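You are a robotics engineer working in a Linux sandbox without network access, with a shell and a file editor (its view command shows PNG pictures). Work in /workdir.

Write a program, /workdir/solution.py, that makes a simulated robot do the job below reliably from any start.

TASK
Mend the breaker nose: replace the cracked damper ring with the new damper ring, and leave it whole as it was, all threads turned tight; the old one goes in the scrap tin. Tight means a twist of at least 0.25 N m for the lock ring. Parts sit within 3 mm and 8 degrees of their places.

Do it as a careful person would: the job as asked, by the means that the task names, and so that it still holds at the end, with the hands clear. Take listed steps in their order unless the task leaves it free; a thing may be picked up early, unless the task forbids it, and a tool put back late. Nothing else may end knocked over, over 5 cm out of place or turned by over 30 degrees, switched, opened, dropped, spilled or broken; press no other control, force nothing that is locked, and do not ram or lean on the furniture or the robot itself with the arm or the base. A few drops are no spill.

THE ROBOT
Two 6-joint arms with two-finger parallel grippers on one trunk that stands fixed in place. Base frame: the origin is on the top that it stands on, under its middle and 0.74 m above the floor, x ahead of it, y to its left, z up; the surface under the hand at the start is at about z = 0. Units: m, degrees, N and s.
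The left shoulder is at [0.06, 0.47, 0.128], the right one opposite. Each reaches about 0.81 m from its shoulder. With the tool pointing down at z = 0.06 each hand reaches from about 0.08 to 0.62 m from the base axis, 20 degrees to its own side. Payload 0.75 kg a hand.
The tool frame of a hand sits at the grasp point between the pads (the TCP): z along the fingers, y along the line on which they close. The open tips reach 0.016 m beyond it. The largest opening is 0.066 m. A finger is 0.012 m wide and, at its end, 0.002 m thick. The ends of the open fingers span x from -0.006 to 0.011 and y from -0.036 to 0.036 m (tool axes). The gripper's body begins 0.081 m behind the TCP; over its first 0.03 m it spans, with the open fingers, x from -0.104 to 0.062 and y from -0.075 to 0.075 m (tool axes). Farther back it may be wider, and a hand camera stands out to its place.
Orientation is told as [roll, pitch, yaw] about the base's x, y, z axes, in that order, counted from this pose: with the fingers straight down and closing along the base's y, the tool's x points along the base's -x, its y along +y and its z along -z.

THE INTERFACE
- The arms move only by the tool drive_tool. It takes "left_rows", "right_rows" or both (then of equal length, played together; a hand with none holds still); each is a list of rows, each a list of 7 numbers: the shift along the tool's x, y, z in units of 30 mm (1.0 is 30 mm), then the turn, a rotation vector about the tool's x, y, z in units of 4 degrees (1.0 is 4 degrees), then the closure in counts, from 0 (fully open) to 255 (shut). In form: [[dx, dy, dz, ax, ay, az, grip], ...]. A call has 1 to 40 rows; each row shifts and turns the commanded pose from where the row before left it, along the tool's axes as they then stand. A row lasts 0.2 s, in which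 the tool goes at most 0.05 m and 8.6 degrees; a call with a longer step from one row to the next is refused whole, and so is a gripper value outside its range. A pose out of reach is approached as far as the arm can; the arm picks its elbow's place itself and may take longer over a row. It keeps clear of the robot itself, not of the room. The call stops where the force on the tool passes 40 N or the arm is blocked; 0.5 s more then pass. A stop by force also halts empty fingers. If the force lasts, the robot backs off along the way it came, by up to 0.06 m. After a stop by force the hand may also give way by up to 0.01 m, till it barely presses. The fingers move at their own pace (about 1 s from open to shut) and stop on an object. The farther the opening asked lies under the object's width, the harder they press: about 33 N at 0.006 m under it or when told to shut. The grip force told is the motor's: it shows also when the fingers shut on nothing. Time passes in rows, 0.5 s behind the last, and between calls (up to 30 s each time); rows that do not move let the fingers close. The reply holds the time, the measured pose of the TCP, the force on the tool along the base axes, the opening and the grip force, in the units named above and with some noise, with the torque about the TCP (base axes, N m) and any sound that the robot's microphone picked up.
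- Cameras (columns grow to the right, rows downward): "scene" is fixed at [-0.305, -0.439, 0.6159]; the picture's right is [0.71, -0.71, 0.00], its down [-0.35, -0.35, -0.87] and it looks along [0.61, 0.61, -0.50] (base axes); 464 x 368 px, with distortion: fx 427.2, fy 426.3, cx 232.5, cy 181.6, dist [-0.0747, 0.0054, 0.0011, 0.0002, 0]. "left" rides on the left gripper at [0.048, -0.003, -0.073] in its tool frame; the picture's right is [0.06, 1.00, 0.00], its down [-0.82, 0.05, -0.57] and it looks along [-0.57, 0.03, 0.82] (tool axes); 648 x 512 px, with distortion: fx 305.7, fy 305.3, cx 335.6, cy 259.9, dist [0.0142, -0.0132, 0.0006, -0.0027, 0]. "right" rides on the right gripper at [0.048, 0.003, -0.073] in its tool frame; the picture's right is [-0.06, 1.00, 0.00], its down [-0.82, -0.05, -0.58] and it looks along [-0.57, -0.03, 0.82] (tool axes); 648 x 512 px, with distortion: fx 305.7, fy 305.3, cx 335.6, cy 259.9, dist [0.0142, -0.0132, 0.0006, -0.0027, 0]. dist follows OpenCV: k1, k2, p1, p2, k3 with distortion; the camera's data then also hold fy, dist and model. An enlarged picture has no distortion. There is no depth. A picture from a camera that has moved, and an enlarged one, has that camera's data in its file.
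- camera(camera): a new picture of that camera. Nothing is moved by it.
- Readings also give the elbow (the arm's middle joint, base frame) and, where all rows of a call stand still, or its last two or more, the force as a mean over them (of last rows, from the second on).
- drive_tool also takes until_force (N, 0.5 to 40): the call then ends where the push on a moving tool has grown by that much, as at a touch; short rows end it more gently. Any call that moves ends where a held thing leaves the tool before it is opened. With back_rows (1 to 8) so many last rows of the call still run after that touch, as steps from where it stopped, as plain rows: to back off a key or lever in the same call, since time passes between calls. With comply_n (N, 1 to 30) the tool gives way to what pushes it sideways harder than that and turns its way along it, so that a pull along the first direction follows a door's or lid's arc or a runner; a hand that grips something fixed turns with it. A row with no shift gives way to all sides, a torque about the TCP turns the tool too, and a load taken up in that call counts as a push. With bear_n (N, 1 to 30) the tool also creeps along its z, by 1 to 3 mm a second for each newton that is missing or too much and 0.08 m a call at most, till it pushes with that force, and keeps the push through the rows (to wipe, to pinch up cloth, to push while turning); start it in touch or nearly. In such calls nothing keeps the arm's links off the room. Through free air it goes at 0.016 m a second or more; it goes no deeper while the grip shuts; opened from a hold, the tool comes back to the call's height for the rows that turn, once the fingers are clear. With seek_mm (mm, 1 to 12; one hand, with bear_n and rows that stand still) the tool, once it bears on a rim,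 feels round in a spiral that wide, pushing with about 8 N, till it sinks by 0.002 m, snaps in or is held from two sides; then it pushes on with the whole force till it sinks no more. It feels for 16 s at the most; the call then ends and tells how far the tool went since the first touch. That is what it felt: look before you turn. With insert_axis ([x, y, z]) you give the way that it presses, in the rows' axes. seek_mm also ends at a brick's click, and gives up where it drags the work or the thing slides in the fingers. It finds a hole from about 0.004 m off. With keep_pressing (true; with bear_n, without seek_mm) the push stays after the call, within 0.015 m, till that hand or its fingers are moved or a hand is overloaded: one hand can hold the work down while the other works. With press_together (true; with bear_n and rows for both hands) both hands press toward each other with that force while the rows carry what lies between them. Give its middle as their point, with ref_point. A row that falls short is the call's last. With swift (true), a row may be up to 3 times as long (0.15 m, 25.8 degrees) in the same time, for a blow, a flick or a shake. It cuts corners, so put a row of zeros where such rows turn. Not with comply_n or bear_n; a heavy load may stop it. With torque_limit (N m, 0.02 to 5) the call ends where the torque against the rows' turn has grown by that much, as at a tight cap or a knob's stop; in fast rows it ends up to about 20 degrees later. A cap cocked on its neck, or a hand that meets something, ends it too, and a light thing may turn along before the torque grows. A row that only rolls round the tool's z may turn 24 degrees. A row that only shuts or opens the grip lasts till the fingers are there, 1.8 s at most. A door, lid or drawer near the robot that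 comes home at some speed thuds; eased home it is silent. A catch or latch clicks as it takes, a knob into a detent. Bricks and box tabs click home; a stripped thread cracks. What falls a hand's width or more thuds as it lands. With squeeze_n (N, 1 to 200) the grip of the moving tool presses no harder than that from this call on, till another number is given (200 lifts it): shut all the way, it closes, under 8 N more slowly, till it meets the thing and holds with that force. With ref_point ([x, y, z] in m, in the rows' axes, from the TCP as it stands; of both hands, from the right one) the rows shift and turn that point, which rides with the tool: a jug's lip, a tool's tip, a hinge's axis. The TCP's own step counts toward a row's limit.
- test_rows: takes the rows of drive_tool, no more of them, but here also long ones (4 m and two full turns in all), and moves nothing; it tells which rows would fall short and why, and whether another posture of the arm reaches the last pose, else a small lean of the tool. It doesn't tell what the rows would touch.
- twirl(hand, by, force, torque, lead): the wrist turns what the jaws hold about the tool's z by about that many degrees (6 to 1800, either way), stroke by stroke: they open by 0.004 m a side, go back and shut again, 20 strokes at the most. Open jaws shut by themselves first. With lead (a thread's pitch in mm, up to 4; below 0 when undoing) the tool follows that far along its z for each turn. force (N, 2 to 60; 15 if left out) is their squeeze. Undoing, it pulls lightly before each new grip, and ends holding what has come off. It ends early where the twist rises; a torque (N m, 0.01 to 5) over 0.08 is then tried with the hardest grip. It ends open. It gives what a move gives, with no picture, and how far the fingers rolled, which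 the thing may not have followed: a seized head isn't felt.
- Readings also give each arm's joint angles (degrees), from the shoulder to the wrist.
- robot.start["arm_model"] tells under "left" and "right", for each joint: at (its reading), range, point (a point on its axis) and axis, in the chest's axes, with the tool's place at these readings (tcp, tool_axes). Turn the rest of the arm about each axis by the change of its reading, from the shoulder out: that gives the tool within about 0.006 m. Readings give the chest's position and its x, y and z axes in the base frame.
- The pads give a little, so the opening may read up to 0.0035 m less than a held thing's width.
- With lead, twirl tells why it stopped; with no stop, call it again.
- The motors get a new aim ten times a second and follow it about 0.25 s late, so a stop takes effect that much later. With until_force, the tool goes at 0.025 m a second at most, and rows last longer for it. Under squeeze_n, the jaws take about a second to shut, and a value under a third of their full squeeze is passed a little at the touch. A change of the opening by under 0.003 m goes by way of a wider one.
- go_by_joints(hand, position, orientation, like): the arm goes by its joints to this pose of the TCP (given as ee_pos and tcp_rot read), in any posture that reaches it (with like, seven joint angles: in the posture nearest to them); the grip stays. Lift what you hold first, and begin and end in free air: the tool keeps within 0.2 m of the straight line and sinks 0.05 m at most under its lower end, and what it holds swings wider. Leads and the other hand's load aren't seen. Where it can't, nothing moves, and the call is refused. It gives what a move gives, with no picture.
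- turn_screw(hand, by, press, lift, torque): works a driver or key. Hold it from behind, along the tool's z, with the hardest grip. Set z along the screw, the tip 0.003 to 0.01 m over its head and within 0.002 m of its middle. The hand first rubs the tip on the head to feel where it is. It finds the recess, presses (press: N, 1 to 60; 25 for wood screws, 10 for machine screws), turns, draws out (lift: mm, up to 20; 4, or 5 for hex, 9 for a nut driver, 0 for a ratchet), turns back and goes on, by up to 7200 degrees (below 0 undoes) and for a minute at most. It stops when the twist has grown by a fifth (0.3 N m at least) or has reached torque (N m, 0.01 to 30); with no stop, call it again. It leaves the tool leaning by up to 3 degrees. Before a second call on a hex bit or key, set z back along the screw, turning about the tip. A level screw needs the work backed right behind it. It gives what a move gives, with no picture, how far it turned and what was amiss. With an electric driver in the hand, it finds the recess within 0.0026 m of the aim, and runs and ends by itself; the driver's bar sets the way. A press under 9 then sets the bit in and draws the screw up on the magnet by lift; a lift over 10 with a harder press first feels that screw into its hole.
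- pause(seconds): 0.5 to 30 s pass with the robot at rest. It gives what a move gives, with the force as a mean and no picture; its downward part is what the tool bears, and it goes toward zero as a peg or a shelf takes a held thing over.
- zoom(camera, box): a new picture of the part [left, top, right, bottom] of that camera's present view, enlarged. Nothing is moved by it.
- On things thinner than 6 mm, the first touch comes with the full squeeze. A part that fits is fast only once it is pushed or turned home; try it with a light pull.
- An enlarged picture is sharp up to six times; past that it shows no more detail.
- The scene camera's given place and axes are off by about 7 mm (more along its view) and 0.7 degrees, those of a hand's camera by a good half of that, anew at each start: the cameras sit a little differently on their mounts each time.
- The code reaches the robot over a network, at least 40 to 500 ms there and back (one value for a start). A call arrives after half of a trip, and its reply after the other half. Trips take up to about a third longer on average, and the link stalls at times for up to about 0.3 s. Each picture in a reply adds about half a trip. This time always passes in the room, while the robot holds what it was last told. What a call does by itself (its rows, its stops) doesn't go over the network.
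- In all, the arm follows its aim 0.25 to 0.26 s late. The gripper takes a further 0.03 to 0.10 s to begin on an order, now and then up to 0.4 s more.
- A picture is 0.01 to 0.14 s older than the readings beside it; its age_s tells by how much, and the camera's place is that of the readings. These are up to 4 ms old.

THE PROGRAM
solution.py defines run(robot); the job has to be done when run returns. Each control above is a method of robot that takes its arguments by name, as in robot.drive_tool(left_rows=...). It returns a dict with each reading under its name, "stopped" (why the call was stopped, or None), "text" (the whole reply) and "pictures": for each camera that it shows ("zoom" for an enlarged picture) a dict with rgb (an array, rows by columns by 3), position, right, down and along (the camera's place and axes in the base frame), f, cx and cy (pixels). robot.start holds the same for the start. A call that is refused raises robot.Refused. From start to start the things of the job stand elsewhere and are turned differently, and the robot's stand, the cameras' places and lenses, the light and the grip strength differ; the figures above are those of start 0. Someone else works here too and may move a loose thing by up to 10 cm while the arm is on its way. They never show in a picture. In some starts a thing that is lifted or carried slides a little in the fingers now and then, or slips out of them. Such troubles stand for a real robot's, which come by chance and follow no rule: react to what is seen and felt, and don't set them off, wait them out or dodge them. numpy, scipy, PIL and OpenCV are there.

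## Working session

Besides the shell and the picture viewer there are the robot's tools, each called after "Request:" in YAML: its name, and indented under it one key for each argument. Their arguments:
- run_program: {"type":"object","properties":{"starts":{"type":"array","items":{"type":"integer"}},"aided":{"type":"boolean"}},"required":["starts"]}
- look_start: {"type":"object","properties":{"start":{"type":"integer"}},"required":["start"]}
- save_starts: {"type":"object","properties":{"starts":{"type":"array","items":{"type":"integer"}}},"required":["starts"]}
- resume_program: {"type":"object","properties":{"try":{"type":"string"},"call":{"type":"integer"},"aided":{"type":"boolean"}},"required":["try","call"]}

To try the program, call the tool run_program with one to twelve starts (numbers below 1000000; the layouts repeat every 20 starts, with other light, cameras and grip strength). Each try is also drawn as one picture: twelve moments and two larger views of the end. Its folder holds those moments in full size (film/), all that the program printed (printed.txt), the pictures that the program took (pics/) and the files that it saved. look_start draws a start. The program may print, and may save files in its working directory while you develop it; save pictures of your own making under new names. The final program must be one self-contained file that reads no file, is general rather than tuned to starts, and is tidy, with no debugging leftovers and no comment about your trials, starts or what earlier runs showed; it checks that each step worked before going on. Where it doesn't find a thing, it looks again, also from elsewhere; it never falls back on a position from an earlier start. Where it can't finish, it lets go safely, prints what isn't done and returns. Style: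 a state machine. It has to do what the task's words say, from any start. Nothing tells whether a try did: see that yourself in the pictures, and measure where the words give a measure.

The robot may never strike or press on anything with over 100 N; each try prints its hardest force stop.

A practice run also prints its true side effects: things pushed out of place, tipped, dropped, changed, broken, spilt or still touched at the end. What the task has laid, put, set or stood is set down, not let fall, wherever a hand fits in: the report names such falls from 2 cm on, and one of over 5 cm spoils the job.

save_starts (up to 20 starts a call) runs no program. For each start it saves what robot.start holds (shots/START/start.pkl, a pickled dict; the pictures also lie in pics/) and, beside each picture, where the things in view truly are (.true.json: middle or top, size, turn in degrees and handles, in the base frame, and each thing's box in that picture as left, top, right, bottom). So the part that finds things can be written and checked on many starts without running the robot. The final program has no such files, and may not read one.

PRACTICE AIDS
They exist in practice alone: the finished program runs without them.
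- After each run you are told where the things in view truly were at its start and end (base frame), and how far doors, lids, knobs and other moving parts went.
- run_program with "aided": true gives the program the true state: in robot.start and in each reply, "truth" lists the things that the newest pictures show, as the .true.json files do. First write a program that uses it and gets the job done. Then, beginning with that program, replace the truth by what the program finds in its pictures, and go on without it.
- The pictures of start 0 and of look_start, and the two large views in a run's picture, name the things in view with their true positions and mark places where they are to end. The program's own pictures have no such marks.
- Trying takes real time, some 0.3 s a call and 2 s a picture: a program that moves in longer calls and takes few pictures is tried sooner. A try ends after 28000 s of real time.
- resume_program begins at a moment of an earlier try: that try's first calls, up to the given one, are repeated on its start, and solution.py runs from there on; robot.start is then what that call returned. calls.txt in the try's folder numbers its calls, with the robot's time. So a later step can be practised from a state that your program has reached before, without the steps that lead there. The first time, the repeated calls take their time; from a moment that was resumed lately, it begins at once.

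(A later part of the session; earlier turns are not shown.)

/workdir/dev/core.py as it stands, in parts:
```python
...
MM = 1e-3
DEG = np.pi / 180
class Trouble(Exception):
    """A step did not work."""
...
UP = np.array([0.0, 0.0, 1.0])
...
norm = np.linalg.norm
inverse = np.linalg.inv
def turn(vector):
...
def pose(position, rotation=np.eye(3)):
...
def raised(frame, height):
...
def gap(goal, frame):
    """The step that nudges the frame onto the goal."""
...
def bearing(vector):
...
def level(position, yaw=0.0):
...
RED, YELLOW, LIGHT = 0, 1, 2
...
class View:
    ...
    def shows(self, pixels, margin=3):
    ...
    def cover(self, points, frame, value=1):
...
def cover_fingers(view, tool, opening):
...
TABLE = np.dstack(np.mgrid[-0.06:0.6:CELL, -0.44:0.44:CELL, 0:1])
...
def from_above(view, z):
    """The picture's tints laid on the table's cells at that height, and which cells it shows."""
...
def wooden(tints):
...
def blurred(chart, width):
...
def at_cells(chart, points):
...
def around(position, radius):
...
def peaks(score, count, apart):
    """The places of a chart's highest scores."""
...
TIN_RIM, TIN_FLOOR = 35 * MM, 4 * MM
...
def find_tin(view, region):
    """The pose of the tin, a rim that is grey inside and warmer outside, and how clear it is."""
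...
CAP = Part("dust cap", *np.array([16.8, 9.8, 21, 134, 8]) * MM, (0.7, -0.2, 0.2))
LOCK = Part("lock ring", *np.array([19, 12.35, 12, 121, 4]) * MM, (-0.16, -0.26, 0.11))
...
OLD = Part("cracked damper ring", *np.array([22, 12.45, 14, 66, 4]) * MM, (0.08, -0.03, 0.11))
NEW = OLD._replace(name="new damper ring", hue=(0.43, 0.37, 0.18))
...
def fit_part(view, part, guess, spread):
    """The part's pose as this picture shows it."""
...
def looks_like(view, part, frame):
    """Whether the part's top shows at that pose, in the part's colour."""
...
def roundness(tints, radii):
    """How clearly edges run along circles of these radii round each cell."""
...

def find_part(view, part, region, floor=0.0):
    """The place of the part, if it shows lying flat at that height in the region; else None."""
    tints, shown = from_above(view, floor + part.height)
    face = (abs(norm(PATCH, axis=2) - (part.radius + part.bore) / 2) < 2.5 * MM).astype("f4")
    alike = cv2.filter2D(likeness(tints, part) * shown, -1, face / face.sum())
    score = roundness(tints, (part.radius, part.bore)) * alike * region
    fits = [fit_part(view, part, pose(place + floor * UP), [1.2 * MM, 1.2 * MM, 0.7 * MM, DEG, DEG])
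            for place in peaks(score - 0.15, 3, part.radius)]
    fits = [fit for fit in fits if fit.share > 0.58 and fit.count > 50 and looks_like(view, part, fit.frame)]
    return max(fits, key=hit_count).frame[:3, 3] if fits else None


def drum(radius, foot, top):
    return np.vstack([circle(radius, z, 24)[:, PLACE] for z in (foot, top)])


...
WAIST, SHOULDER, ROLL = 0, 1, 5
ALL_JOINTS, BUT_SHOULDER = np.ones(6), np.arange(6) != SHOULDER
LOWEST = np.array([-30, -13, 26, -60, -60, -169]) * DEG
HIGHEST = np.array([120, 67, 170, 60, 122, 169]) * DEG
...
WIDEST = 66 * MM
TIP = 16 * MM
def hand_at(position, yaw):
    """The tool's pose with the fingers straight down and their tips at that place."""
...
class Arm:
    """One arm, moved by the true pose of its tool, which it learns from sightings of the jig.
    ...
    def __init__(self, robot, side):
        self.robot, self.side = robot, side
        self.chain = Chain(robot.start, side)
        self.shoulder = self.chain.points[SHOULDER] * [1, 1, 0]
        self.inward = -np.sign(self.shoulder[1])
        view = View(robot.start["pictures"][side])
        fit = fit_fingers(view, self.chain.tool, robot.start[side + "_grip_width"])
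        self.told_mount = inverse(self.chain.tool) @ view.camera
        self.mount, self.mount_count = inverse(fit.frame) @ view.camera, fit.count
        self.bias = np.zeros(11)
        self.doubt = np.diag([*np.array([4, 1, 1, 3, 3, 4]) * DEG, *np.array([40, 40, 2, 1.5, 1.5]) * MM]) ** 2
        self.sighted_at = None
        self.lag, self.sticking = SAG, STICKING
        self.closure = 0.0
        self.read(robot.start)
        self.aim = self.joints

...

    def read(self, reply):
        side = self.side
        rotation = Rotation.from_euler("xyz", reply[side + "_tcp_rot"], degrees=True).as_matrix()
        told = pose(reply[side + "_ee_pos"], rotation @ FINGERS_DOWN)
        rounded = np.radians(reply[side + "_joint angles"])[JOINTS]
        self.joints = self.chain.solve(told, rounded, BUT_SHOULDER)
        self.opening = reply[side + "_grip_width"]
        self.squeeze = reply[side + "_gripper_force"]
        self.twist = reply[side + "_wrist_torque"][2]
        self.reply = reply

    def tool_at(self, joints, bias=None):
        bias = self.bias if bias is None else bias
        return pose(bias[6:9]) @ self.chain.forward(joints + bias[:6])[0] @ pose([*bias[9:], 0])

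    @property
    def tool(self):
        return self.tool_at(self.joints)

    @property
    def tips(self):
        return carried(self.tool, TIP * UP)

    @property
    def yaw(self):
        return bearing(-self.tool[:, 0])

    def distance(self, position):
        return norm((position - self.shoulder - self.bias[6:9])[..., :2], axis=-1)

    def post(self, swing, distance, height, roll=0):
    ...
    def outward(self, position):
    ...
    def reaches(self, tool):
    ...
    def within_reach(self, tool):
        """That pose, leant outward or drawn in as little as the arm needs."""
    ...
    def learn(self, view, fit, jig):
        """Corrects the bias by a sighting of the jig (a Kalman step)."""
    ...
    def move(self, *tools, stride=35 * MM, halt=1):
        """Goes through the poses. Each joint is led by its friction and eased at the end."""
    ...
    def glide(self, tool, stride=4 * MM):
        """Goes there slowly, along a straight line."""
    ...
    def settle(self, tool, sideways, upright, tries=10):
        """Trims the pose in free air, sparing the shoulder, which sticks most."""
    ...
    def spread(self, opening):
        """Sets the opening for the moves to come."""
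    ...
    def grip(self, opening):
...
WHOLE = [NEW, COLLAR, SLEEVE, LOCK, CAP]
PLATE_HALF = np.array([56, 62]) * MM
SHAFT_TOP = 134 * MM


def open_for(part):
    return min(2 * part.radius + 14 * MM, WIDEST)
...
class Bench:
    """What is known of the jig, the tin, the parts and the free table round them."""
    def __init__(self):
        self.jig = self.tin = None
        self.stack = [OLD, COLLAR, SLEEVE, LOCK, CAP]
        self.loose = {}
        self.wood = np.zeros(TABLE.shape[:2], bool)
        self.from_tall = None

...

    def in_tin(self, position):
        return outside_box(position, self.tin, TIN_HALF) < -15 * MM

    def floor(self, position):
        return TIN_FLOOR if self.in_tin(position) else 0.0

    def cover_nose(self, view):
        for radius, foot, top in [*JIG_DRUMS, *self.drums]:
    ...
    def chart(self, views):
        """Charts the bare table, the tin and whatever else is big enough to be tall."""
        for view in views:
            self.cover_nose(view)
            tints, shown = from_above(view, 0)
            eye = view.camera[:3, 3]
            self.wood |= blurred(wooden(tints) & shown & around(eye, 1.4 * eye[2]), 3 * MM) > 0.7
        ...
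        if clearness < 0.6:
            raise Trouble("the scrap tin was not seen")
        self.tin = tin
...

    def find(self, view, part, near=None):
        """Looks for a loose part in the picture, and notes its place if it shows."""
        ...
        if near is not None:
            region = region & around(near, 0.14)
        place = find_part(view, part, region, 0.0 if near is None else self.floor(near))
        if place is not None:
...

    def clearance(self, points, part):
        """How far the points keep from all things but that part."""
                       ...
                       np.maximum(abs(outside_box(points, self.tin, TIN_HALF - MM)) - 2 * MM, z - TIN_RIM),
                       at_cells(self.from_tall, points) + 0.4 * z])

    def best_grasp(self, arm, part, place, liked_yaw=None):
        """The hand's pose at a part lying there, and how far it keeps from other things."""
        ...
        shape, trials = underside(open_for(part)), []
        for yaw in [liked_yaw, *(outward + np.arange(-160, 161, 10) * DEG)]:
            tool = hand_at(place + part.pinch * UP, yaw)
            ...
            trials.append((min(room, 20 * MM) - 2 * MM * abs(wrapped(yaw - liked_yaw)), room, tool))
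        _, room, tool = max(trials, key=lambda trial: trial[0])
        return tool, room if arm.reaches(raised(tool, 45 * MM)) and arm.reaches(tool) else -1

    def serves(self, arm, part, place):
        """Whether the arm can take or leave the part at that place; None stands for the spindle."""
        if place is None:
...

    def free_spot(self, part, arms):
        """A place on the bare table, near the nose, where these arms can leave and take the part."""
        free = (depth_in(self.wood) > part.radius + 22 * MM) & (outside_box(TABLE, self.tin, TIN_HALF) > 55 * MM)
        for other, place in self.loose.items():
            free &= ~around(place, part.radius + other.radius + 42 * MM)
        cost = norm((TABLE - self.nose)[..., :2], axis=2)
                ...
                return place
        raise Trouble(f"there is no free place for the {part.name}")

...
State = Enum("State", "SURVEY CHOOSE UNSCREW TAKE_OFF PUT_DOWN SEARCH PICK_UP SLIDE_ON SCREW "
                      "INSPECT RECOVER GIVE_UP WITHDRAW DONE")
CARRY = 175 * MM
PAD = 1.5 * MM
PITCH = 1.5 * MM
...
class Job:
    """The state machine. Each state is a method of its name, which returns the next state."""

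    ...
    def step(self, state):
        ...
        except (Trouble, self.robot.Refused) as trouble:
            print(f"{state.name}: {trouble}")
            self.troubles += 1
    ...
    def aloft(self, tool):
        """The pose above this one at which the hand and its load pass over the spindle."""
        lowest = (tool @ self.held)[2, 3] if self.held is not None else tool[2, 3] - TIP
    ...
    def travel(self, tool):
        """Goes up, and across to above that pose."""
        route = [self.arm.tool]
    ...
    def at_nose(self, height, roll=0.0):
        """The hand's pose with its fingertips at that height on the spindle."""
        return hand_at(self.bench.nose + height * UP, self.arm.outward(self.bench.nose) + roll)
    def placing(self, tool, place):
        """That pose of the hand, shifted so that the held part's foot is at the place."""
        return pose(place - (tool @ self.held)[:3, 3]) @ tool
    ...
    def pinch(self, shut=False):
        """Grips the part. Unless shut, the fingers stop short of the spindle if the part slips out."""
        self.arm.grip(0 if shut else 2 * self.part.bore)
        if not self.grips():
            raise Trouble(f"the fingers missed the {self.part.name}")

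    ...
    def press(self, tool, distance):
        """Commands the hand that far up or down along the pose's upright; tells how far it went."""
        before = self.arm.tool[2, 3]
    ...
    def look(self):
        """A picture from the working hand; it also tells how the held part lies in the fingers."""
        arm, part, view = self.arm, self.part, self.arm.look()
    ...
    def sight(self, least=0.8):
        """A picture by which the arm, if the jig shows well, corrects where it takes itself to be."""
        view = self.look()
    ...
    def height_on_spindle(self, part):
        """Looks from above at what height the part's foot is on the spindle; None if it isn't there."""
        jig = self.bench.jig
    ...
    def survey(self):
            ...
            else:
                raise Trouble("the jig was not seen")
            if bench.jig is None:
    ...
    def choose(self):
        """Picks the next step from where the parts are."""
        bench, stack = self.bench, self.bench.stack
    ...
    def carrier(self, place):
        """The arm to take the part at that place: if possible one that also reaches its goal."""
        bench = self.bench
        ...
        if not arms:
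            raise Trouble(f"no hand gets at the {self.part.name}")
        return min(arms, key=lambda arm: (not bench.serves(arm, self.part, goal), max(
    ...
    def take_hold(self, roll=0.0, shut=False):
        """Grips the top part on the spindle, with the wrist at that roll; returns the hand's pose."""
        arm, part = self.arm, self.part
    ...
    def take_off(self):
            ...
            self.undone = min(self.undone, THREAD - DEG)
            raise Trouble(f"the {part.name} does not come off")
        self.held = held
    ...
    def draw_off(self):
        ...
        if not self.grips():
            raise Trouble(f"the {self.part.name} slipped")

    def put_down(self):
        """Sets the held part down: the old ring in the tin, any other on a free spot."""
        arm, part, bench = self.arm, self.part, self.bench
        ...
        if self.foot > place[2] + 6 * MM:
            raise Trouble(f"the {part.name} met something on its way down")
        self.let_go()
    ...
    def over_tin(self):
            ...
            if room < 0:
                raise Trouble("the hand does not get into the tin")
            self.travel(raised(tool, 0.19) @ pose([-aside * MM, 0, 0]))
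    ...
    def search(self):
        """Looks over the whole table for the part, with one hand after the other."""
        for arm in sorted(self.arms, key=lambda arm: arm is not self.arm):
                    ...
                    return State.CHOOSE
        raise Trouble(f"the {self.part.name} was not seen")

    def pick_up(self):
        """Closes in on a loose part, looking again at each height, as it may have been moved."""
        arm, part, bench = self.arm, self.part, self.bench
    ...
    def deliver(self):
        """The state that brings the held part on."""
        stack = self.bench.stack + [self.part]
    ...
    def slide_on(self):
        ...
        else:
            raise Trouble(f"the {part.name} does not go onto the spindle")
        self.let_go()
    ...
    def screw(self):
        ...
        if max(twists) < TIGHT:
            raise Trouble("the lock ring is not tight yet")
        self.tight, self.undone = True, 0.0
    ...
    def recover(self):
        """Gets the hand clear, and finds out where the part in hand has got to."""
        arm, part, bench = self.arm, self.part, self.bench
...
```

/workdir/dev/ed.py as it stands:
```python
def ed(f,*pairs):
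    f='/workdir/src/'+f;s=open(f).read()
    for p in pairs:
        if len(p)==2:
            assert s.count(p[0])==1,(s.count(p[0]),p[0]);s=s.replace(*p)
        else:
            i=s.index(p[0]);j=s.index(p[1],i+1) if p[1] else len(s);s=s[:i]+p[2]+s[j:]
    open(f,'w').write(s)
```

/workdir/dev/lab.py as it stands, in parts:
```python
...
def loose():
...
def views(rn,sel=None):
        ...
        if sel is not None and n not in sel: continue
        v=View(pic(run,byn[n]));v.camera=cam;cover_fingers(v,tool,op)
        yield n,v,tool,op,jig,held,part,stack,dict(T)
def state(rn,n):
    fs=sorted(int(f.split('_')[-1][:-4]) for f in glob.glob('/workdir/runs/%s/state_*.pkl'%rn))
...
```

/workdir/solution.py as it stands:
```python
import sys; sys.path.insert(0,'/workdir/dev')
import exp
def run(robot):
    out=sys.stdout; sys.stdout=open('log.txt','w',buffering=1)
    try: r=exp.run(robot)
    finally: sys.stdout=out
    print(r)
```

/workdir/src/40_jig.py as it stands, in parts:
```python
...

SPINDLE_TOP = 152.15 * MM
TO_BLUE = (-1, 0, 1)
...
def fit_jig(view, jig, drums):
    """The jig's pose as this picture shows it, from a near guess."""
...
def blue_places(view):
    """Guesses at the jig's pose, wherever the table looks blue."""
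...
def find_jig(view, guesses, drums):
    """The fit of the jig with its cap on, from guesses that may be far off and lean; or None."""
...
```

```bash
cd /workdir/dev; python3 - <<'E'
from ed import ed
ed('50_parts.py',('    score = roundness(tints','def drum','''    circular = roundness(tints, (part.radius, part.bore))
    for place in peaks(circular * alike * region - 0.15, 3, part.radius):
        fit = fit_part(view, part, pose(place + floor * UP), [1.2 * MM, 1.2 * MM, 0.7 * MM, DEG, DEG])
        if at_cells(circular, place) + fit.share > 1.15 and fit.count > 47 and looks_like(view, part, fit.frame):
            return fit.frame[:3, 3]
    return None


'''),('def find_part(view, part, region, floor=0.0)','def find_part(view, part, region, floor)'))
ed('60_arm.py',('np.array([-30, -13, 26','np.array([-30, -10, 26'),
('''        self.shoulder = self.chain.points[SHOULDER] * [1, 1, 0]
        self.inward = -np.sign(self.shoulder[1])
''','''        self.inward = -np.sign(self.chain.points[SHOULDER][1])
'''),
('''        self.bias = np.zeros(11)
        self.doubt = np.diag([*np.array([4, 1, 1, 3, 3, 4]) * DEG, *np.array([40, 40, 2, 1.5, 1.5]) * MM]) ** 2
        self.sighted_at = None
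''','''        self.forget()
'''),
('''    def read(self, reply):''','''    def forget(self):
        self.bias = np.zeros(11)
        self.doubt = np.diag([*np.array([4, 1, 1, 3, 3, 4]) * DEG, *np.array([40, 40, 2, 1.5, 1.5]) * MM]) ** 2
        self.sighted_at = None

    def read(self, reply):'''),
('''    def distance(self, position):
        return norm((position - self.shoulder - self.bias[6:9])[..., :2], axis=-1)
''','''    @property
    def shoulder(self):
        return (self.chain.points[SHOULDER] + self.bias[6:9]) * [1, 1, 0]

    def distance(self, position):
        return norm((position - self.shoulder)[..., :2], axis=-1)
'''))
ed('70_bench.py',('self.jig = self.tin = None','self.jig = self.tin = self.mast = None'),
('SHAFT_TOP = 134 * MM\n','SHAFT_TOP = 134 * MM\nPOISE = 161 * MM\nFROM_MAST = 0.175\n'),
('''    def floor(self, position):
        return TIN_FLOOR if self.in_tin(position) else 0.0

''','''    def from_mast(self, points):
        """How far points lie from the axis of the robot's mast, which leans back."""
        x, y = np.moveaxis(points - self.mast, -1, 0)[:2]
        return np.hypot(np.maximum(x, 0), y)

'''),
('''        place = find_part(view, part, region, 0.0 if''','''    def clearance''','''        for floor, within in [(0.0, ~self.in_tin(TABLE)), (TIN_FLOOR, self.in_tin(TABLE))]:
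            place = find_part(view, part, region & within, floor)
            if place is not None:
                self.loose[part] = place
                return True
        return False

'''),
('''                       at_cells(self.from_tall, points) + 0.4 * z])''','''                       at_cells(self.from_tall, points) + 0.4 * z, self.from_mast(points) - 25 * MM])'''),
('''        _, room, tool = max(trials''','''    def free_spot''','''        for _, room, tool in sorted(trials, key=lambda trial: -trial[0])[:6]:
            if arm.reaches(tool) and arm.reaches(raised(tool, HOVER)):
                return tool, room
        return None, -1

    def serves(self, arm, part, place):
        """Whether the arm can take or leave the part at that place; None stands for the spindle."""
        if place is None:
            foot = SHAFT_TOP + 6 * MM if part == OLD else POISE
            return arm.reaches(hand_at(self.nose + (foot + part.pinch) * UP, arm.outward(self.nose)))
        return self.best_grasp(arm, part, place)[1] > 0

'''),
('POISE = 161 * MM\n','POISE = 161 * MM\nHOVER = 45 * MM\n'),
('np.arange(-160, 161, 10)','np.arange(-150, 151, 10)'),
('''        for other, place in self.loose.items():
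            free &=''','''        free &= (self.from_tall > 65 * MM) & (self.from_mast(TABLE) > 0.14)
        for other, place in self.loose.items():
            free &='''))
E
cat > ../src/80_job.py <<'E'
# ---------------------------------------------------------------- the job

State = Enum("State", "SURVEY CHART CHOOSE UNSCREW TAKE_OFF PUT_DOWN SEARCH PICK_UP SLIDE_ON SCREW "
                      "INSPECT RECOVER GIVE_UP WITHDRAW DONE")
CARRY = 175 * MM
PAD = 1.5 * MM
PITCH = 1.5 * MM
THREAD = 3 * 360 * DEG
STROKE = 300 * DEG
TIGHT, WELL_TIGHT = 0.38, 0.5  # N m as read: the twist asked for, the wrist's friction and a margin
MOST_STEPS, MOST_TROUBLES = 160, 14


class Job:
    """The state machine. Each state is a method of its name, which returns the next state."""

    def __init__(self, robot):
        self.robot = robot
        self.bench = Bench()
        self.arms = [Arm(robot, side) for side in ("left", "right")]
        self.arm = self.arms[1]
        self.views = {}
        self.part = None
        self.held = None  # the held part's pose in the tool's frame
        self.proud = 0.0  # how far the top part sits above its seat
        self.undone = 0.0  # how far the lock ring is turned back
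        self.tight = True
        self.parked_yaw = {}
        self.steps = self.troubles = 0

    def run(self):
        state = State.SURVEY
        while state != State.DONE:
            state = self.step(state)
        for lack in self.lacks():
            print("Not done:", lack)

    def step(self, state):
        self.steps += 1
        ending = state in (State.GIVE_UP, State.WITHDRAW)
        if not ending and (self.steps > MOST_STEPS or self.troubles > MOST_TROUBLES):
            return State.GIVE_UP
        try:
            return getattr(self, state.name.lower())()
        except (Trouble, self.robot.Refused) as trouble:
            print(f"{state.name}: {trouble}")
            self.troubles += 1
            return State(state.value + 1) if ending else State.RECOVER

    def lacks(self):
        if not self.bench.scrapped:
            yield f"the {OLD.name} is not in the scrap tin"
        yield from (f"the {part.name} is not on the nose" for part in WHOLE if part not in self.bench.stack)
        if not self.tight:
            yield f"the {LOCK.name} is not tight"

    # Moving

    def aloft(self, tool):
        """The pose above this one at which the hand and its load pass over the spindle."""
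        lowest = (tool @ self.held)[2, 3] if self.held is not None else tool[2, 3] - TIP
        return self.arm.within_reach(raised(tool, max(0, CARRY - lowest)))

    def off_mast(self, tool):
        """That pose, shifted till the hand can roll without meeting the robot's mast."""
        if self.bench.mast is None:
            return tool
        away = (tool[:3, 3] - self.bench.mast) * [1, 1, 0]
        return pose(away * max(0, FROM_MAST / norm(away) - 1)) @ tool

    def travel(self, tool):
        """Goes up, and across to above that pose."""
        route = [self.arm.tool]
        for point in map(self.aloft, (route[0], self.off_mast(route[0]), self.off_mast(tool), tool)):
            way = gap(point, route[-1])
            if norm(way[:3]) > 7 * MM or norm(way[3:]) > 4 * DEG:
                route.append(point)
        if route[1:]:
            self.arm.move(*route[1:])

    def rest(self):
        self.travel(self.arm.post(68, 0.33, 0.3))
        self.travel(self.arm.post(25, 0.33, 0.32))

    def use(self, arm):
        if arm is not self.arm:
            self.rest()
            self.arm = arm
            self.travel(arm.post(68, 0.33, 0.3))

    def at_nose(self, height, roll=0.0):
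        """The hand's pose with its fingertips at that height on the spindle."""
        return hand_at(self.bench.nose + height * UP, self.arm.outward(self.bench.nose) + roll)

    def placing(self, tool, place):
        """That pose of the hand, shifted so that the held part's foot is at the place."""
        return pose(place - (tool @ self.held)[:3, 3]) @ tool

    def press(self, tool, distance):
        """Commands the hand that far up or down along the pose's upright; tells how far it went."""
        before = self.arm.tool[2, 3]
        self.arm.glide(raised(tool, before + distance - tool[2, 3]))
        return (self.arm.tool[2, 3] - before) * np.sign(distance)

    # Gripping

    def straddle(self, tool):
        """Brings the open fingers round the part, lining them up just above it."""
        arm, part = self.arm, self.part
        over = raised(tool, part.height - part.pinch + 12 * MM)
        above = arm.tool[2, 3] - over[2, 3]
        if above > 30 * MM:
            arm.glide(over, 10 * MM)
        if above > -8 * MM:
            if not arm.settle(raised(over, arm.tool[2, 3] - over[2, 3]), 3.5 * MM, 6 * MM):
                raise Trouble(f"the fingers did not settle over the {part.name}")
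            arm.glide(raised(tool, 2 * MM), 8 * MM)
        if not (arm.settle(tool, 1.1 * MM, 1.4 * MM, 4) or arm.settle(tool, 1.8 * MM, 2 * MM)):
            raise Trouble(f"the fingers did not settle round the {part.name}")

    def pinch(self, shut=False):
        """Grips the part. Unless shut, the fingers stop short of the spindle if the part slips out."""
        self.arm.grip(0 if shut else 2 * self.part.bore)
        if not self.grips():
            raise Trouble(f"the fingers missed the {self.part.name}")

    def grips(self):
        return self.arm.squeeze > 8 and abs(self.arm.opening + 1.3 * MM - 2 * self.part.radius) < 2.5 * MM

    def let_go(self):
        self.arm.grip(open_for(self.part))
        self.held = None

    @property
    def foot(self):
        return (self.arm.tool @ self.held)[2, 3]

    @property
    def seat(self):
        """The height at which the part's foot rests on the spindle."""
        turns = np.clip(self.undone, 0, THREAD) / (360 * DEG)
        return self.part.seat + (PITCH * turns if self.part == LOCK else 0)

    def take_hold(self, roll=0.0, shut=False):
        """Grips the top part on the spindle, with the wrist at that roll; returns the hand's pose."""
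        arm, part = self.arm, self.part
        tool = self.at_nose(self.seat + self.proud + part.pinch, roll) @ pose([0 if shut else -PAD, 0, 0])
        if norm(gap(tool, arm.tool)[:3]) < 12 * MM:
            self.let_go()
            arm.move(raised(tool, 2 * MM))
        else:
            arm.spread(open_for(part))
            self.travel(tool)
        self.sight()
        self.straddle(tool)
        self.pinch(shut)
        return tool

    def draw_off(self):
        """Lifts the held part along the spindle, if it is there, till it is clear."""
        arm, nose = self.arm, self.bench.nose
        for height in (SHAFT_TOP + 6 * MM, CARRY):
            if norm((arm.tips - nose)[:2]) < 25 * MM and self.foot < height - 5 * MM:
                arm.glide(arm.within_reach(self.placing(hand_at(nose, arm.yaw), nose + height * UP)), 5 * MM)
        if not self.grips():
            raise Trouble(f"the {self.part.name} slipped")

    # Looking

    def look(self):
        """A picture from the working hand; it also tells how the held part lies in the fingers."""
        arm, part, view = self.arm, self.part, self.arm.look()
        if self.held is not None:
            if not self.grips():
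                raise Trouble(f"the {part.name} slipped")
            body = drum(part.radius + MM, 0, part.height)
            view.cover(body, arm.tool @ self.held, 0)
            fit = fit_part(view, part, arm.tool @ self.held, [3 * MM, 0.3 * MM, 2 * MM, 0.2 * DEG, 3 * DEG])
            if fit.share > 0.5:
                self.held = inverse(arm.tool) @ fit.frame
            cover_fingers(view, arm.tool, arm.opening)
            view.cover(body, arm.tool @ self.held)
        return view

    def sight(self):
        """A picture by which the arm, if the jig shows well, corrects where it takes itself to be."""
        view = self.look()
        fit = fit_jig(view, self.bench.jig, self.bench.drums)
        if fit.share > 0.8 and fit.count > 90:
            self.arm.learn(view, fit, self.bench.jig)
        return view

    def height_on_spindle(self):
        """Looks from above at what height the part's foot is on the spindle; None if it isn't there."""
        self.travel(self.at_nose(CARRY))
        return find_on_spindle(self.sight(), self.part, self.bench.jig)

    # Deciding

    def carrier(self, place):
        """The arm to take the part at that place: if possible one that also reaches its goal."""
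        bench = self.bench
        goal = bench.tin[:3, 3] if self.part == OLD else None
        arms = [arm for arm in self.arms if self.serves(arm, place)]
        if not arms:
            raise Trouble(f"no hand gets at the {self.part.name}")
        return min(arms, key=lambda arm: (not self.serves(arm, goal), max(
            arm.distance(bench.nose if end is None else end) for end in (place, goal))))

    def serves(self, arm, place):
        """Whether the arm can take or leave the part at that place; None stands for the spindle."""
        nose, part = self.bench.nose, self.part
        if place is not None:
            return self.bench.best_grasp(arm, part, place)[1] > 0
        foot = SHAFT_TOP + 6 * MM if part == OLD else POISE + 10 * MM
        return (arm is min(self.arms, key=lambda other: other.distance(nose))
                or arm.reaches(hand_at(nose + (foot + part.pinch) * UP, arm.outward(nose))))

    def removal(self):
        """The state that gets the top part off the spindle."""
        return State.UNSCREW if self.part == LOCK and self.undone < THREAD else State.TAKE_OFF

    def delivery(self):
        """The state that brings the held part on."""
        stack = self.bench.stack + [self.part]
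        return State.SLIDE_ON if stack == WHOLE[:len(stack)] and self.serves(self.arm, None) else State.PUT_DOWN

    # States

    def survey(self):
        """An arm finds the jig, learns its own errors by it from all round, and looks over the table."""
        arm, bench = self.arms[len(self.views)], self.bench
        arm.spread(WIDEST)
        self.use(arm)
        for swing, roll in np.roll([(68, 0), (57, 0), (79, 0), (68, -30)], -self.troubles, 0):
            self.travel(arm.post(swing, 0.32, 0.28, roll))
            arm.forget()
            views = [arm.look(find_mount=True)]
            fit = find_jig(views[0], blue_places(views[0]), bench.drums)
            if fit:
                break
        else:
            raise Trouble("the jig was not seen")
        if not self.views:
            bench.jig = level(fit.frame[:3, 3] * [1, 1, 0], bearing(fit.frame[:, 0]))
        arm.learn(views[0], fit, bench.jig)
        for back, height, roll in [(60, 220, 0), (30, 200, -150), (0, 190, -65)]:
            way = turn(arm.outward(bench.nose) * UP)[:, 0]
            self.travel(pose(-back * MM * way) @ self.at_nose(height * MM, arm.inward * roll * DEG))
            views.append(arm.look())
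            fit = find_jig(views[-1], [bench.jig], bench.drums)
            if not fit:
                raise Trouble("the jig was lost from sight")
            arm.learn(views[-1], fit, bench.jig)
        for swing, roll in [(76, -75), (50, -20)]:
            self.travel(arm.post(swing, 0.33, 0.29, roll))
            views.append(arm.look())
        self.views[arm.side] = views
        return State.SURVEY if len(self.views) < len(self.arms) else State.CHART

    def chart(self):
        bench, views = self.bench, sum(self.views.values(), [])
        self.views = {}
        bench.chart(views)
        bench.mast = np.mean([arm.bias[6:9] for arm in self.arms], 0)
        for view in views:
            if bench.find(view, NEW):
                break
        return State.CHOOSE

    def choose(self):
        """Picks the next step from where the parts are."""
        bench, stack = self.bench, self.bench.stack
        if stack != WHOLE[:len(stack)]:
            self.part = stack[-1]
            self.use(self.carrier(None))
            return self.removal()
        if stack[-1:] == [LOCK] and not self.tight:
            self.part = LOCK
            self.use(self.carrier(None))
            return State.SCREW
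        if not bench.scrapped:
            self.part = OLD
        elif stack != WHOLE:
            self.part = WHOLE[len(stack)]
        else:
            return State.WITHDRAW
        if self.part not in bench.loose:
            return State.SEARCH
        self.use(self.carrier(bench.loose[self.part]))
        return State.PICK_UP

    def unscrew(self):
        self.take_hold(-STROKE / 2, shut=True)
        self.tight = False
        self.undone += self.arm.roll(STROKE, 15 * DEG)
        return self.removal()

    def take_off(self):
        arm, part, bench = self.arm, self.part, self.bench
        tool = self.take_hold()
        held = inverse(arm.tool) @ level(bench.nose + (self.seat + self.proud) * UP, arm.yaw)
        start = arm.tool[2, 3]
        for pull in (15, 21, 27, 33) if part == CAP else (15, 21):
            arm.glide(raised(tool, pull * MM))
            if arm.tool[2, 3] > start + 4.5 * MM:
                break
        else:
            arm.glide(tool)
            if part == LOCK:
                self.undone = THREAD - DEG
            raise Trouble(f"the {part.name} does not come off")
        self.held, self.proud = held, 0.0
        bench.stack.pop()
        self.draw_off()
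        return self.delivery()

    def put_down(self):
        """Sets the held part down: the old ring in the tin, any other on a free spot."""
        arm, part, bench = self.arm, self.part, self.bench
        scrap = part == OLD and self.serves(arm, bench.tin[:3, 3])
        place, tool = self.over_tin() if scrap else self.over_free_spot()
        arm.move(self.placing(tool, place + HOVER * UP))
        if not bench.vacant(self.look(), part, place):
            raise Trouble(f"the place for the {part.name} has changed")
        tool = self.placing(tool, place)
        arm.glide(raised(tool, 6 * MM), 8 * MM)
        for _ in range(4):
            if self.press(tool, -7 * MM) < 3.5 * MM and self.foot < place[2] + 3 * MM or self.foot < place[2]:
                break
        if self.foot > place[2] + 6 * MM:
            raise Trouble(f"the {part.name} met something on its way down")
        self.let_go()
        self.parked_yaw[part] = arm.yaw
        arm.glide(raised(tool, HOVER), 10 * MM)
        bench.find(self.look(), part, place)
        if scrap:
            self.over_tin()
        return State.CHOOSE

    def over_tin(self):
        """Follows the tin till it shows right below; returns its middle and the hand's pose there."""
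        bench = self.bench
        for aside in (0, 40, -40, 0, 80):
            place = bench.tin[:3, 3] + TIN_FLOOR * UP
            tool, room = bench.best_grasp(self.arm, OLD, place)
            if room < 0:
                raise Trouble("the hand does not get into the tin")
            self.travel(raised(tool, 0.19) @ pose([-aside * MM, 0, 0]))
            if bench.track_tin(self.look()) and norm((bench.tin[:3, 3] - place)[:2]) < 12 * MM:
                return bench.tin[:3, 3] + TIN_FLOOR * UP, tool
        raise Trouble("the scrap tin was not seen")

    def over_free_spot(self):
        """Goes to a spot that shows free; returns it and the hand's pose there."""
        bench, part = self.bench, self.part
        passing_on = part == OLD or not self.serves(self.arm, None)
        for _ in range(5):
            place = bench.free_spot(part, self.arms if passing_on else [self.arm])
            tool = bench.best_grasp(self.arm, part, place)[0]
            self.travel(tool)
            if bench.vacant(self.look(), part, place):
                return place, tool
        raise Trouble(f"there is no free place for the {part.name}")

    def search(self):
        """Looks over the whole table for the part, with one hand after the other."""
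        for arm in sorted(self.arms, key=lambda other: other is not self.arm):
            self.use(arm)
            for post in [None, (68, 0.33, 0.29, 0), (50, 0.33, 0.29, -20), (76, 0.33, 0.29, -75),
                         (70, 0.4, 0.26, -150), (72, 0.44, 0.22, 80), (60, 0.46, 0.22, -60)]:
                self.travel(arm.post(*post) if post else arm.tool)
                view = self.look()
                self.bench.cover_nose(view)
                if self.bench.find(view, self.part):
                    return State.CHOOSE
        raise Trouble(f"the {self.part.name} was not seen")

    def pick_up(self):
        """Closes in on a loose part, looking again at each height, as it may have been moved."""
        arm, part, bench = self.arm, self.part, self.bench
        first = bench.loose[part]
        grasp = bench.best_grasp(arm, part, first, self.parked_yaw.get(part))[0] @ pose([-PAD, 0, 0])
        arm.spread(open_for(part))
        self.travel(grasp)
        for hovering in (False, True):
            del bench.loose[part]
            if not bench.find(self.look(), part, first) or norm(bench.loose[part] - first) > 12 * MM:
                return State.CHOOSE
            tool = pose(bench.loose[part] - first) @ grasp
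            if not hovering:
                arm.move(raised(tool, HOVER))
        self.straddle(tool)
        self.pinch()
        self.held = inverse(arm.tool) @ level(bench.loose.pop(part), arm.yaw)
        arm.glide(raised(tool, HOVER), 10 * MM)
        return self.delivery()

    def slide_on(self):
        """Lines the held part up over the spindle, and lowers it to its seat."""
        arm, part, bench = self.arm, self.part, self.bench
        if part == LOCK:
            self.undone = THREAD
        self.travel(self.at_nose(0))
        for offset in [(0, 0), (0, 0), (1, 0), (-1, 0), (0, 1), (0, -1)]:
            self.sight()
            over = self.placing(self.at_nose(0), bench.nose + np.r_[offset, 0] * 1.2 * MM + POISE * UP)
            arm.settle(arm.within_reach(over), 0.7 * MM, 4 * MM, 6)
            if self.lower(over):
                break
            self.draw_off()
        else:
            raise Trouble(f"the {part.name} does not go onto the spindle")
        self.let_go()
        bench.stack.append(part)
        arm.glide(self.aloft(self.at_nose(0)), 10 * MM)
        return State.INSPECT

    def lower(self, tool):
        """Feels the held part down the spindle, pressing lightly; tells whether it reached its seat."""
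        stalls = 0
        while stalls < 2:
            on_shaft = self.foot < SHAFT_TOP - 4 * MM
            depth = max(self.foot - self.seat + 4 * MM, 7 * MM) if on_shaft else 9 * MM
            if self.part == CAP and self.foot < SPINDLE_TOP - 5 * MM:
                depth = (13 + 6 * stalls) * MM
            stalls = stalls + 1 if self.press(tool, -depth) < 1.5 * MM else 0
            if self.foot < self.seat + 0.7 * MM:
                return True
        return self.foot < self.seat + 2.5 * MM

    def screw(self):
        """One stroke of the lock ring; where the twist rises, it is tightened in small steps."""
        arm = self.arm
        self.press(self.take_hold(STROKE / 2, shut=True), -6 * MM)
        self.undone += arm.roll(-STROKE, (15 if self.undone > 1.3 * STROKE else 8) * DEG, torque_limit=0.15)
        if not arm.reply["stopped"] and self.undone > -THREAD:
            return State.SCREW
        if not -THREAD < self.undone < 400 * DEG:
            self.undone = max(self.undone, 0)
            return State.UNSCREW
        twists = []
        while len(twists) < 10 and max(twists, default=0) < WELL_TIGHT:
            arm.roll(-2.5 * DEG, 3 * DEG)
            twists.append(arm.twist)
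        self.let_go()
        if max(twists) < TIGHT:
            raise Trouble("the lock ring is not tight yet")
        self.tight, self.undone = True, 0.0
        return State.INSPECT

    def inspect(self):
        """Looks whether the top part has come to its seat; if not, it is taken off to go on anew."""
        foot = self.height_on_spindle()
        if foot is None or foot < self.seat + 2 * MM:
            return State.CHOOSE
        self.proud = foot - self.seat
        if self.part == LOCK and self.tight:
            self.proud = 0.0
        return self.removal()

    def recover(self):
        """Gets the hand clear, and finds out where the part in hand has got to."""
        if self.bench.mast is None:
            return State.SURVEY
        if self.held is not None and self.grips():
            self.draw_off()
            return self.delivery()
        self.let_go()
        self.arm.glide(self.aloft(self.arm.tool), 10 * MM)
        if self.part in self.bench.stack or self.part in self.bench.loose or self.height_on_spindle() is None:
            return State.CHOOSE
        self.bench.stack.append(self.part)
        return State.INSPECT

    def give_up(self):
        """Sets down what the hand holds."""
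        if self.held is not None and self.grips():
            self.draw_off()
            self.put_down()
        return State.WITHDRAW

    def withdraw(self):
        self.arm.grip(WIDEST)
        self.held = None
        self.rest()
        return State.DONE


def run(robot):
    Job(robot).run()
E
python3 - <<'E'
from ed import ed
ed('70_bench.py',('    def serves(','    def free_spot',''),
('SHAFT_TOP = 134 * MM\nPOISE = 161 * MM\n',''),('FROM_MAST = 0.175\n',''),
('''    def in_tin(self''','''    @property
    def scrapped(self):
        return OLD in self.loose and self.in_tin(self.loose[OLD])

    def in_tin(self'''),
('''    def clearance(''','''    def track_tin(self, view):
        """Looks for the tin near where it was, and notes its pose if it shows."""
        self.cover_nose(view)
        tin, clearness = find_tin(view, around(self.tin[:3, 3], 0.14) & ~around(self.nose, 0.1))
        if clearness > 0.5:
            self.tin = tin
        return clearness > 0.5

    def vacant(self, view, part, place):
        """Whether bare table, or the tin's floor, still shows round the place. If not, that is charted."""
        self.cover_nose(view)
        tints, shown = from_above(view, place[2])
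        if self.in_tin(place):
            strange = (tints[..., RED] + tints[..., YELLOW] > -0.12) & self.in_tin(TABLE)
        else:
            strange = ~wooden(tints) & around(place, part.radius + 15 * MM)
        strange = blurred(shown & strange, 3 * MM) > 0.7
        if strange.sum() > 40:
            self.wood &= ~strange
        return strange.sum() <= 40

    def clearance('''))
ed('80_job.py',('CARRY = 175 * MM\n','CARRY, POISE = 175 * MM, 161 * MM\nFROM_MAST = 175 * MM\n'))
ed('40_jig.py',('SPINDLE_TOP = 152.15 * MM','SHAFT_TOP, SPINDLE_TOP = 134 * MM, 152.15 * MM'))
s=open('../src/50_parts.py').read()+'''

def find_on_spindle(view, part, jig):
    """The height of the part's foot, if it shows on the spindle; else None."""
    fingers, fits = view.covered, []
    for foot in np.arange(part.seat + 3 * MM, SHAFT_TOP + 14 * MM, 10 * MM):
        top = foot + part.height
        view.covered = fingers.copy()
        for radius, end in [(14 * MM, SHAFT_TOP), (10.5 * MM, SPINDLE_TOP)]:
            if top < end:
                view.cover(drum(radius, top - 3 * MM, end), jig)
        fit = fit_part(view, part, raised(jig, foot), [0.4 * MM, 0.4 * MM, 3 * MM, DEG, DEG])
        if fit.share > 0.7 and fit.count > 20 and looks_like(view, part, fit.frame):
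            fits.append(fit)
    return max(fits, key=lambda fit: fit.share).frame[2, 3] if fits else None
'''
open('../src/50_parts.py','w').write(s)
E
python3 build.py
cat > t13.py <<'E'
from lab import *
import core
from multiprocessing import Pool
cv2.setNumThreads(1)
def job(rn):
    out=[];b=state(rn,100).bench;nose=None;vac=[]
    f0=core.fit_part;F=[]
    def fp(v,p,*a):
        r=f0(v,p,*a);F.append((r.share,r.count,r.frame[2,3]/MM,looks_like(v,p,r.frame)));return r
    core.fit_part=fp
    for n,v,tool,op,jig,held,p0,stack,T in views(rn):
        if n<=30: continue
        at=norm((tool[:3,3]-jig[:3,3])[:2])<.03
        if at and held is None and tool[2,3]>.175:
            order=[OLD if OLD in stack else NEW]+WHOLE[1:];cov=v.covered
            for p in ([stack[-1]] if stack else [])+order[len(stack):len(stack)+1]:
                F.clear();v.covered=cov;h=find_on_spindle(v,p,jig);ok=[f for f in F if f[3]]
                out.append((p.name,p in stack,rn[-2:],n,None if h is None else round(h/MM-(T[p.name]['foot_top_z'][0]/MM if p in stack else 0),1),max(ok)[:2] if ok else (0,0)))
        if not at and held is not None:
            pl=(tool@held)[:3,3]*[1,1,0];b.stack=stack;b.cover_nose(v)
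            if b.in_tin(pl): pl[2]=TIN_FLOOR
            tints, shown = from_above(v, pl[2])
            reg=b.in_tin(TABLE) if pl[2] else around(pl,p0.radius+15*MM)
            st=(tints[..., RED] + tints[..., YELLOW] > -0.12) if pl[2] else ~wooden(tints)
            vac.append('%s%d:%d/%d'%('T' if pl[2] else '',n,(blurred(shown&st&reg,3*MM)>.7).sum(),(shown&reg).sum()))
    core.fit_part=f0
    print(rn,' '.join(vac))
    return out
R=sum(Pool(2).map(job,['015_start%d'%s for s in [20,21,23,30,31,34,35,38]]+['014_start5','014_start8']),[])
for nm in sorted({r[0] for r in R}):
    for t in(True,False): print(nm,t,' '.join('%s(%.2f,%d)'%(r[4] if r[4] is not None else ('MISS%s:%d'%r[2:4] if t else ''),*r[5]) for r in R if r[:2]==(nm,t)))
E
export OMP_NUM_THREADS=1 OPENBLAS_NUM_THREADS=1; time python3 t13.py
```

```text
cracked damper ring True -0.9(0.96,25) -0.9(1.00,26) -0.4(0.85,22) 1.4(0.81,21) MISS30:135(0.72,18) -0.1(0.85,22) -0.0(0.96,25) -0.7(0.85,22) -0.3(0.96,24) -0.9(0.96,26) -0.7(0.92,24)
cracked damper ring False 
dust cap True 0.8(0.76,87) MISS21:32(0.64,74) MISS21:325(0.61,71) MISS23:32(0.59,69) MISS23:329(0.65,74) MISS30:32(0.66,75) MISS31:32(0.59,67) MISS31:303(0.61,70) -0.0(0.70,81) 0.1(0.77,89) MISS35:32(0.56,65) MISS35:308(0.65,75) MISS38:32(0.49,57) 0.7(0.73,85) 0.6(0.77,90) MISSt8:33(0.57,65) MISSt8:361(0.58,66)
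dust cap False (0.00,0) (0.00,0) (0.00,0) (0.00,0) (0.00,0) (0.00,0) (0.00,0) (0.00,0) (0.00,0) (0.00,0) (0.00,0) (0.00,0) (0.00,0) (0.00,0) (0.00,0) (0.00,0) (0.00,0) (0.00,0) (0.00,0) (0.00,0) (0.00,0) (0.00,0) (0.00,0) (0.00,0)
grip sleeve True -0.8(1.00,46) -0.8(0.98,45) -0.7(0.95,41) -1.2(0.93,41) -1.2(0.95,41) -0.9(0.79,34) -0.9(0.93,42) -0.8(0.96,46) -1.0(1.00,44) -0.8(1.00,46) -0.7(0.98,44) -0.8(0.96,44) -1.0(0.93,43) -0.9(0.96,44) -0.4(1.00,45) -1.1(0.84,38) -0.9(0.87,40)
grip sleeve False (0.00,0) (0.00,0) (0.00,0) (0.00,0) (0.00,0) (0.00,0) (0.00,0) (0.00,0) (0.00,0) (0.00,0) (0.00,0) (0.00,0) (0.00,0) (0.00,0) (0.00,0) (0.00,0) (0.00,0) (0.00,0)
lock ring True 0.3(0.84,54) MISS21:50(0.68,43) -0.3(0.94,63) 0.1(0.79,57) -1.1(0.85,50) -0.0(0.89,62) 0.5(0.78,53) -1.3(0.74,45) -0.2(0.78,45) -0.2(0.93,65) -0.1(0.88,58) 1.0(0.83,49) -0.6(0.85,55) 0.1(0.72,50) -1.2(0.73,46) 0.0(0.92,65) 0.8(0.79,52) MISS38:50(0.59,36) MISSt5:52(0.44,28) 0.1(0.94,63) MISSt5:312(0.39,26) 1.1(0.80,53) -0.3(0.89,64) -0.1(0.86,57)
lock ring False (0.18,12) (0.24,18) (0.19,13) (0.20,17) (0.22,20) (0.36,41) (0.18,16) (0.25,18) (0.33,35) (0.25,22) (0.17,16) (0.24,20) (0.21,23) (0.40,21) (0.00,0) (0.32,26) (0.27,23)
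new damper ring True 0.2(0.85,22) -1.6(0.96,24) -1.0(0.96,25) -0.1(0.85,23) -0.4(1.00,25) 0.1(0.85,22) -1.1(0.88,23)
new damper ring False (0.00,0)
thrust collar True MISS20:110(0.83,20) 1.4(0.92,23) MISS21:219(0.83,20) 0.1(0.84,21) MISS23:226(0.76,19) 0.3(0.88,21) MISS31:115(0.65,17) 2.3(0.92,22) MISS34:117(0.73,19) 0.0(0.96,22) 0.6(0.92,24) 0.9(0.96,23) 0.9(0.85,22) -1.1(0.85,22) -0.7(0.81,21) -1.0(0.85,22) MISSt8:123(0.70,19) MISSt8:224(0.77,20)
thrust collar False (0.00,0) (0.00,0) (0.00,0) (0.00,0) (0.00,0) (0.00,0) (0.00,0) (0.00,0) (0.00,0) (0.00,0) (0.00,0) (0.00,0) (0.00,0) (0.00,0) (0.00,0) (0.00,0) (0.00,0) (0.00,0)
real	0m38.954s
user	1m2.870s
sys	0m1.570s
```

```bash
cd /workdir/dev; python3 - <<'E'
from ed import ed
ed('50_parts.py',('fit.share > 0.7 and fit.count > 20','fit.share > 0.5 and fit.count > 15'),('max(fits, key=lambda fit: fit.share).frame[2, 3]','max(fits, key=hit_count).frame[2, 3]'))
ed('80_job.py',('foot is None or foot < self.seat + 2 * MM','foot is None or foot < self.seat + 2.7 * MM'))
E
python3 build.py; sed -i "s/' '.join(vac))/' '.join(vac),flush=True)/" t13.py; export OMP_NUM_THREADS=1 OPENBLAS_NUM_THREADS=1; python3 t13.py | sed 's/(0\.[5-9][0-9],[0-9]*)//g; s/(0.00,0)//g; s/(1.00,[0-9]*)//g'
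```

```text
015_start20 40:0/792 42:218/788 85:0/910 87:128/891 101:252/1307 103:585/1307 120:0/1013 122:228/1008 T137:42/1911 T138:42/1911 T140:0/1099 T142:781/1911 T144:433/1778
015_start23 39:0/795 41:227/785 81:0/909 83:126/898 100:359/1310 102:586/1308 119:99/1024 121:239/1002 T136:160/1909 T138:360/1711
015_start30 40:0/795 42:215/782 88:0/911 90:103/887 106:428/1305 108:613/1313 126:32/1017 128:238/1006 T143:266/1911 T145:370/1663 163:134/1073 165:323/1067
015_start21 40:0/794 42:221/792 92:0/910 94:142/895 110:203/1312 112:598/1310 127:0/1018 129:236/1005 T153:29/1911 T155:402/1819
015_start35 40:0/788 42:218/786 87:0/906 89:108/889 107:258/1307 109:597/1307 124:32/1018 126:233/1005 T140:0/1911 T142:331/1708
015_start31 40:0/794 42:218/795 88:0/906 90:124/899 105:342/1297 107:603/1307 123:88/1015 125:239/1018 T140:143/1911 T142:369/1686
015_start38 40:0/799 42:221/787 82:0/903 84:116/904 99:342/1307 101:596/1310 115:48/1023 117:234/1014 T133:126/1913 T135:343/1735
015_start34 43:0/790 45:233/779 89:19/908 91:132/893 107:398/1309 109:593/1307 127:89/1014 129:250/1003 T145:0/1913 T147:351/1703
014_start5 41:0/792 43:229/785 96:0/906 98:117/898 115:344/1311 117:587/1304 150:20/1017 152:231/1013 170:0/1074 172:0/1071 T190:240/1911 T192:369/1684
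014_start8 42:0/801 44:220/790 95:0/907 97:99/893 113:268/1300 115:586/1309 133:0/1022 135:236/1004 T152:46/1911 T154:366/1690
cracked damper ring True -0.9 -0.9 -0.4 1.4 0.2 -0.1 -0.0 -0.7 -0.3 -0.9 -0.7
cracked damper ring False 
dust cap True 0.8 0.4 0.7 -0.2 -0.3 -0.1 0.5 -0.1 -0.0 0.1 0.9 0.0 MISS38:32(0.49,57) 0.7 0.6 0.1 0.0
dust cap False                        
grip sleeve True -0.8 -0.8 -0.7 -1.2 -1.2 -0.9 -0.9 -0.8 -1.0 -0.8 -0.7 -0.8 -1.0 -0.9 -0.4 -1.1 -0.9
grip sleeve False                  
lock ring True 0.3 -1.3 -0.3 0.4 -1.1 -0.0 0.5 -1.3 -0.2 -0.2 -0.1 1.0 -0.6 0.1 -1.2 0.0 0.8 2.8 MISSt5:52(0.44,28) -0.0 MISSt5:312(0.39,26) 1.1 -0.3 -0.1
lock ring False (0.18,12) (0.24,18) (0.19,13) (0.20,17) (0.22,20) (0.36,41) (0.18,16) (0.25,18) (0.33,35) (0.25,22) (0.17,16) (0.24,20) (0.21,23) (0.40,21)  (0.32,26) (0.27,23)
new damper ring True 0.2 -1.6 -1.0 -0.1 -0.4 0.1 -1.1
new damper ring False 
thrust collar True -0.5 1.4 0.5 0.1 0.9 0.3 3.4 2.3 -1.7 0.0 0.6 0.9 0.9 -1.1 -0.7 -1.0 1.3 1.3
thrust collar False                  
```

```bash
cd /workdir/dev; python3 - <<'E'
from ed import ed
ed('80_job.py',('    def height_on_spindle','    # Deciding','''    def seen_on_spindle(self):
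        """Looks from above whether the part is on the spindle, and notes if it is clearly too high."""
        self.travel(self.at_nose(CARRY))
        foot = find_on_spindle(self.sight(), self.part, self.bench.jig)
        self.proud = foot - self.seat if foot and foot > self.seat + 4.5 * MM else 0.0
        return foot is not None

'''),
('''        foot = self.height_on_spindle()
''','''    def recover''','''        return self.removal() if self.seen_on_spindle() and self.proud else State.CHOOSE

'''),('or self.height_on_spindle() is None:','or not self.seen_on_spindle():'),
('''        self.bench.stack.append(self.part)
        return State.INSPECT''','''        self.bench.stack.append(self.part)
        return self.removal()'''))
s=open('lab.py').read().replace("cover_fingers(v,tool,op)\n","cover_fingers(v,tool,op)\n        if held is not None: v.cover(drum(part.radius+MM,0,part.height),tool@held)\n");open('lab.py','w').write(s)
E
python3 build.py; sed -i "s/if at and held is None and/if 0 and/" t13.py; export OMP_NUM_THREADS=1 OPENBLAS_NUM_THREADS=1; python3 t13.py
```

```text
015_start20 40:0/792 42:0/440 85:0/868 87:0/449 101:0/881 103:0/458 120:0/942 122:0/459 T137:0/1776 T138:0/1785 T140:0/1099 T142:0/728 T144:0/948
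015_start23 39:0/779 41:0/420 81:0/854 83:0/443 100:0/779 102:0/440 119:0/824 121:0/426 T136:0/1547 T138:0/986
015_start30 40:0/768 42:0/409 88:0/859 90:0/432 106:0/721 108:0/442 126:0/902 128:0/433 T143:0/1454 T145:0/865 163:0/925 165:0/453
015_start21 40:0/794 42:0/456 92:0/908 94:0/461 110:0/924 112:0/467 127:0/963 129:0/471 T153:0/1767 T155:0/1050
015_start35 40:0/786 42:0/428 87:0/869 89:0/445 107:0/880 109:0/457 124:0/907 126:0/446 T140:0/1773 T142:0/1046
015_start31 40:0/785 42:0/441 88:0/831 90:0/440 105:0/810 107:0/445 123:0/835 125:0/453 T140:0/1591 T142:0/937
015_start38 40:0/799 42:0/445 82:0/891 84:0/469 99:0/842 101:0/455 115:0/937 117:0/464 T133:0/1707 T135:0/1044
015_start34 43:0/784 45:0/423 89:0/842 91:0/426 107:0/786 109:0/433 127:0/865 129:0/446 T145:0/1732 T147:0/1009
014_start5 41:0/792 43:0/443 96:0/906 98:0/471 115:0/912 117:0/479 150:0/983 152:0/479 170:0/1019 172:0/483 T190:0/1453 T192:0/935
014_start8 42:0/801 44:0/450 95:0/907 97:0/477 113:0/942 115:0/487 133:0/980 135:0/474 T152:0/1801 T154:0/969
```

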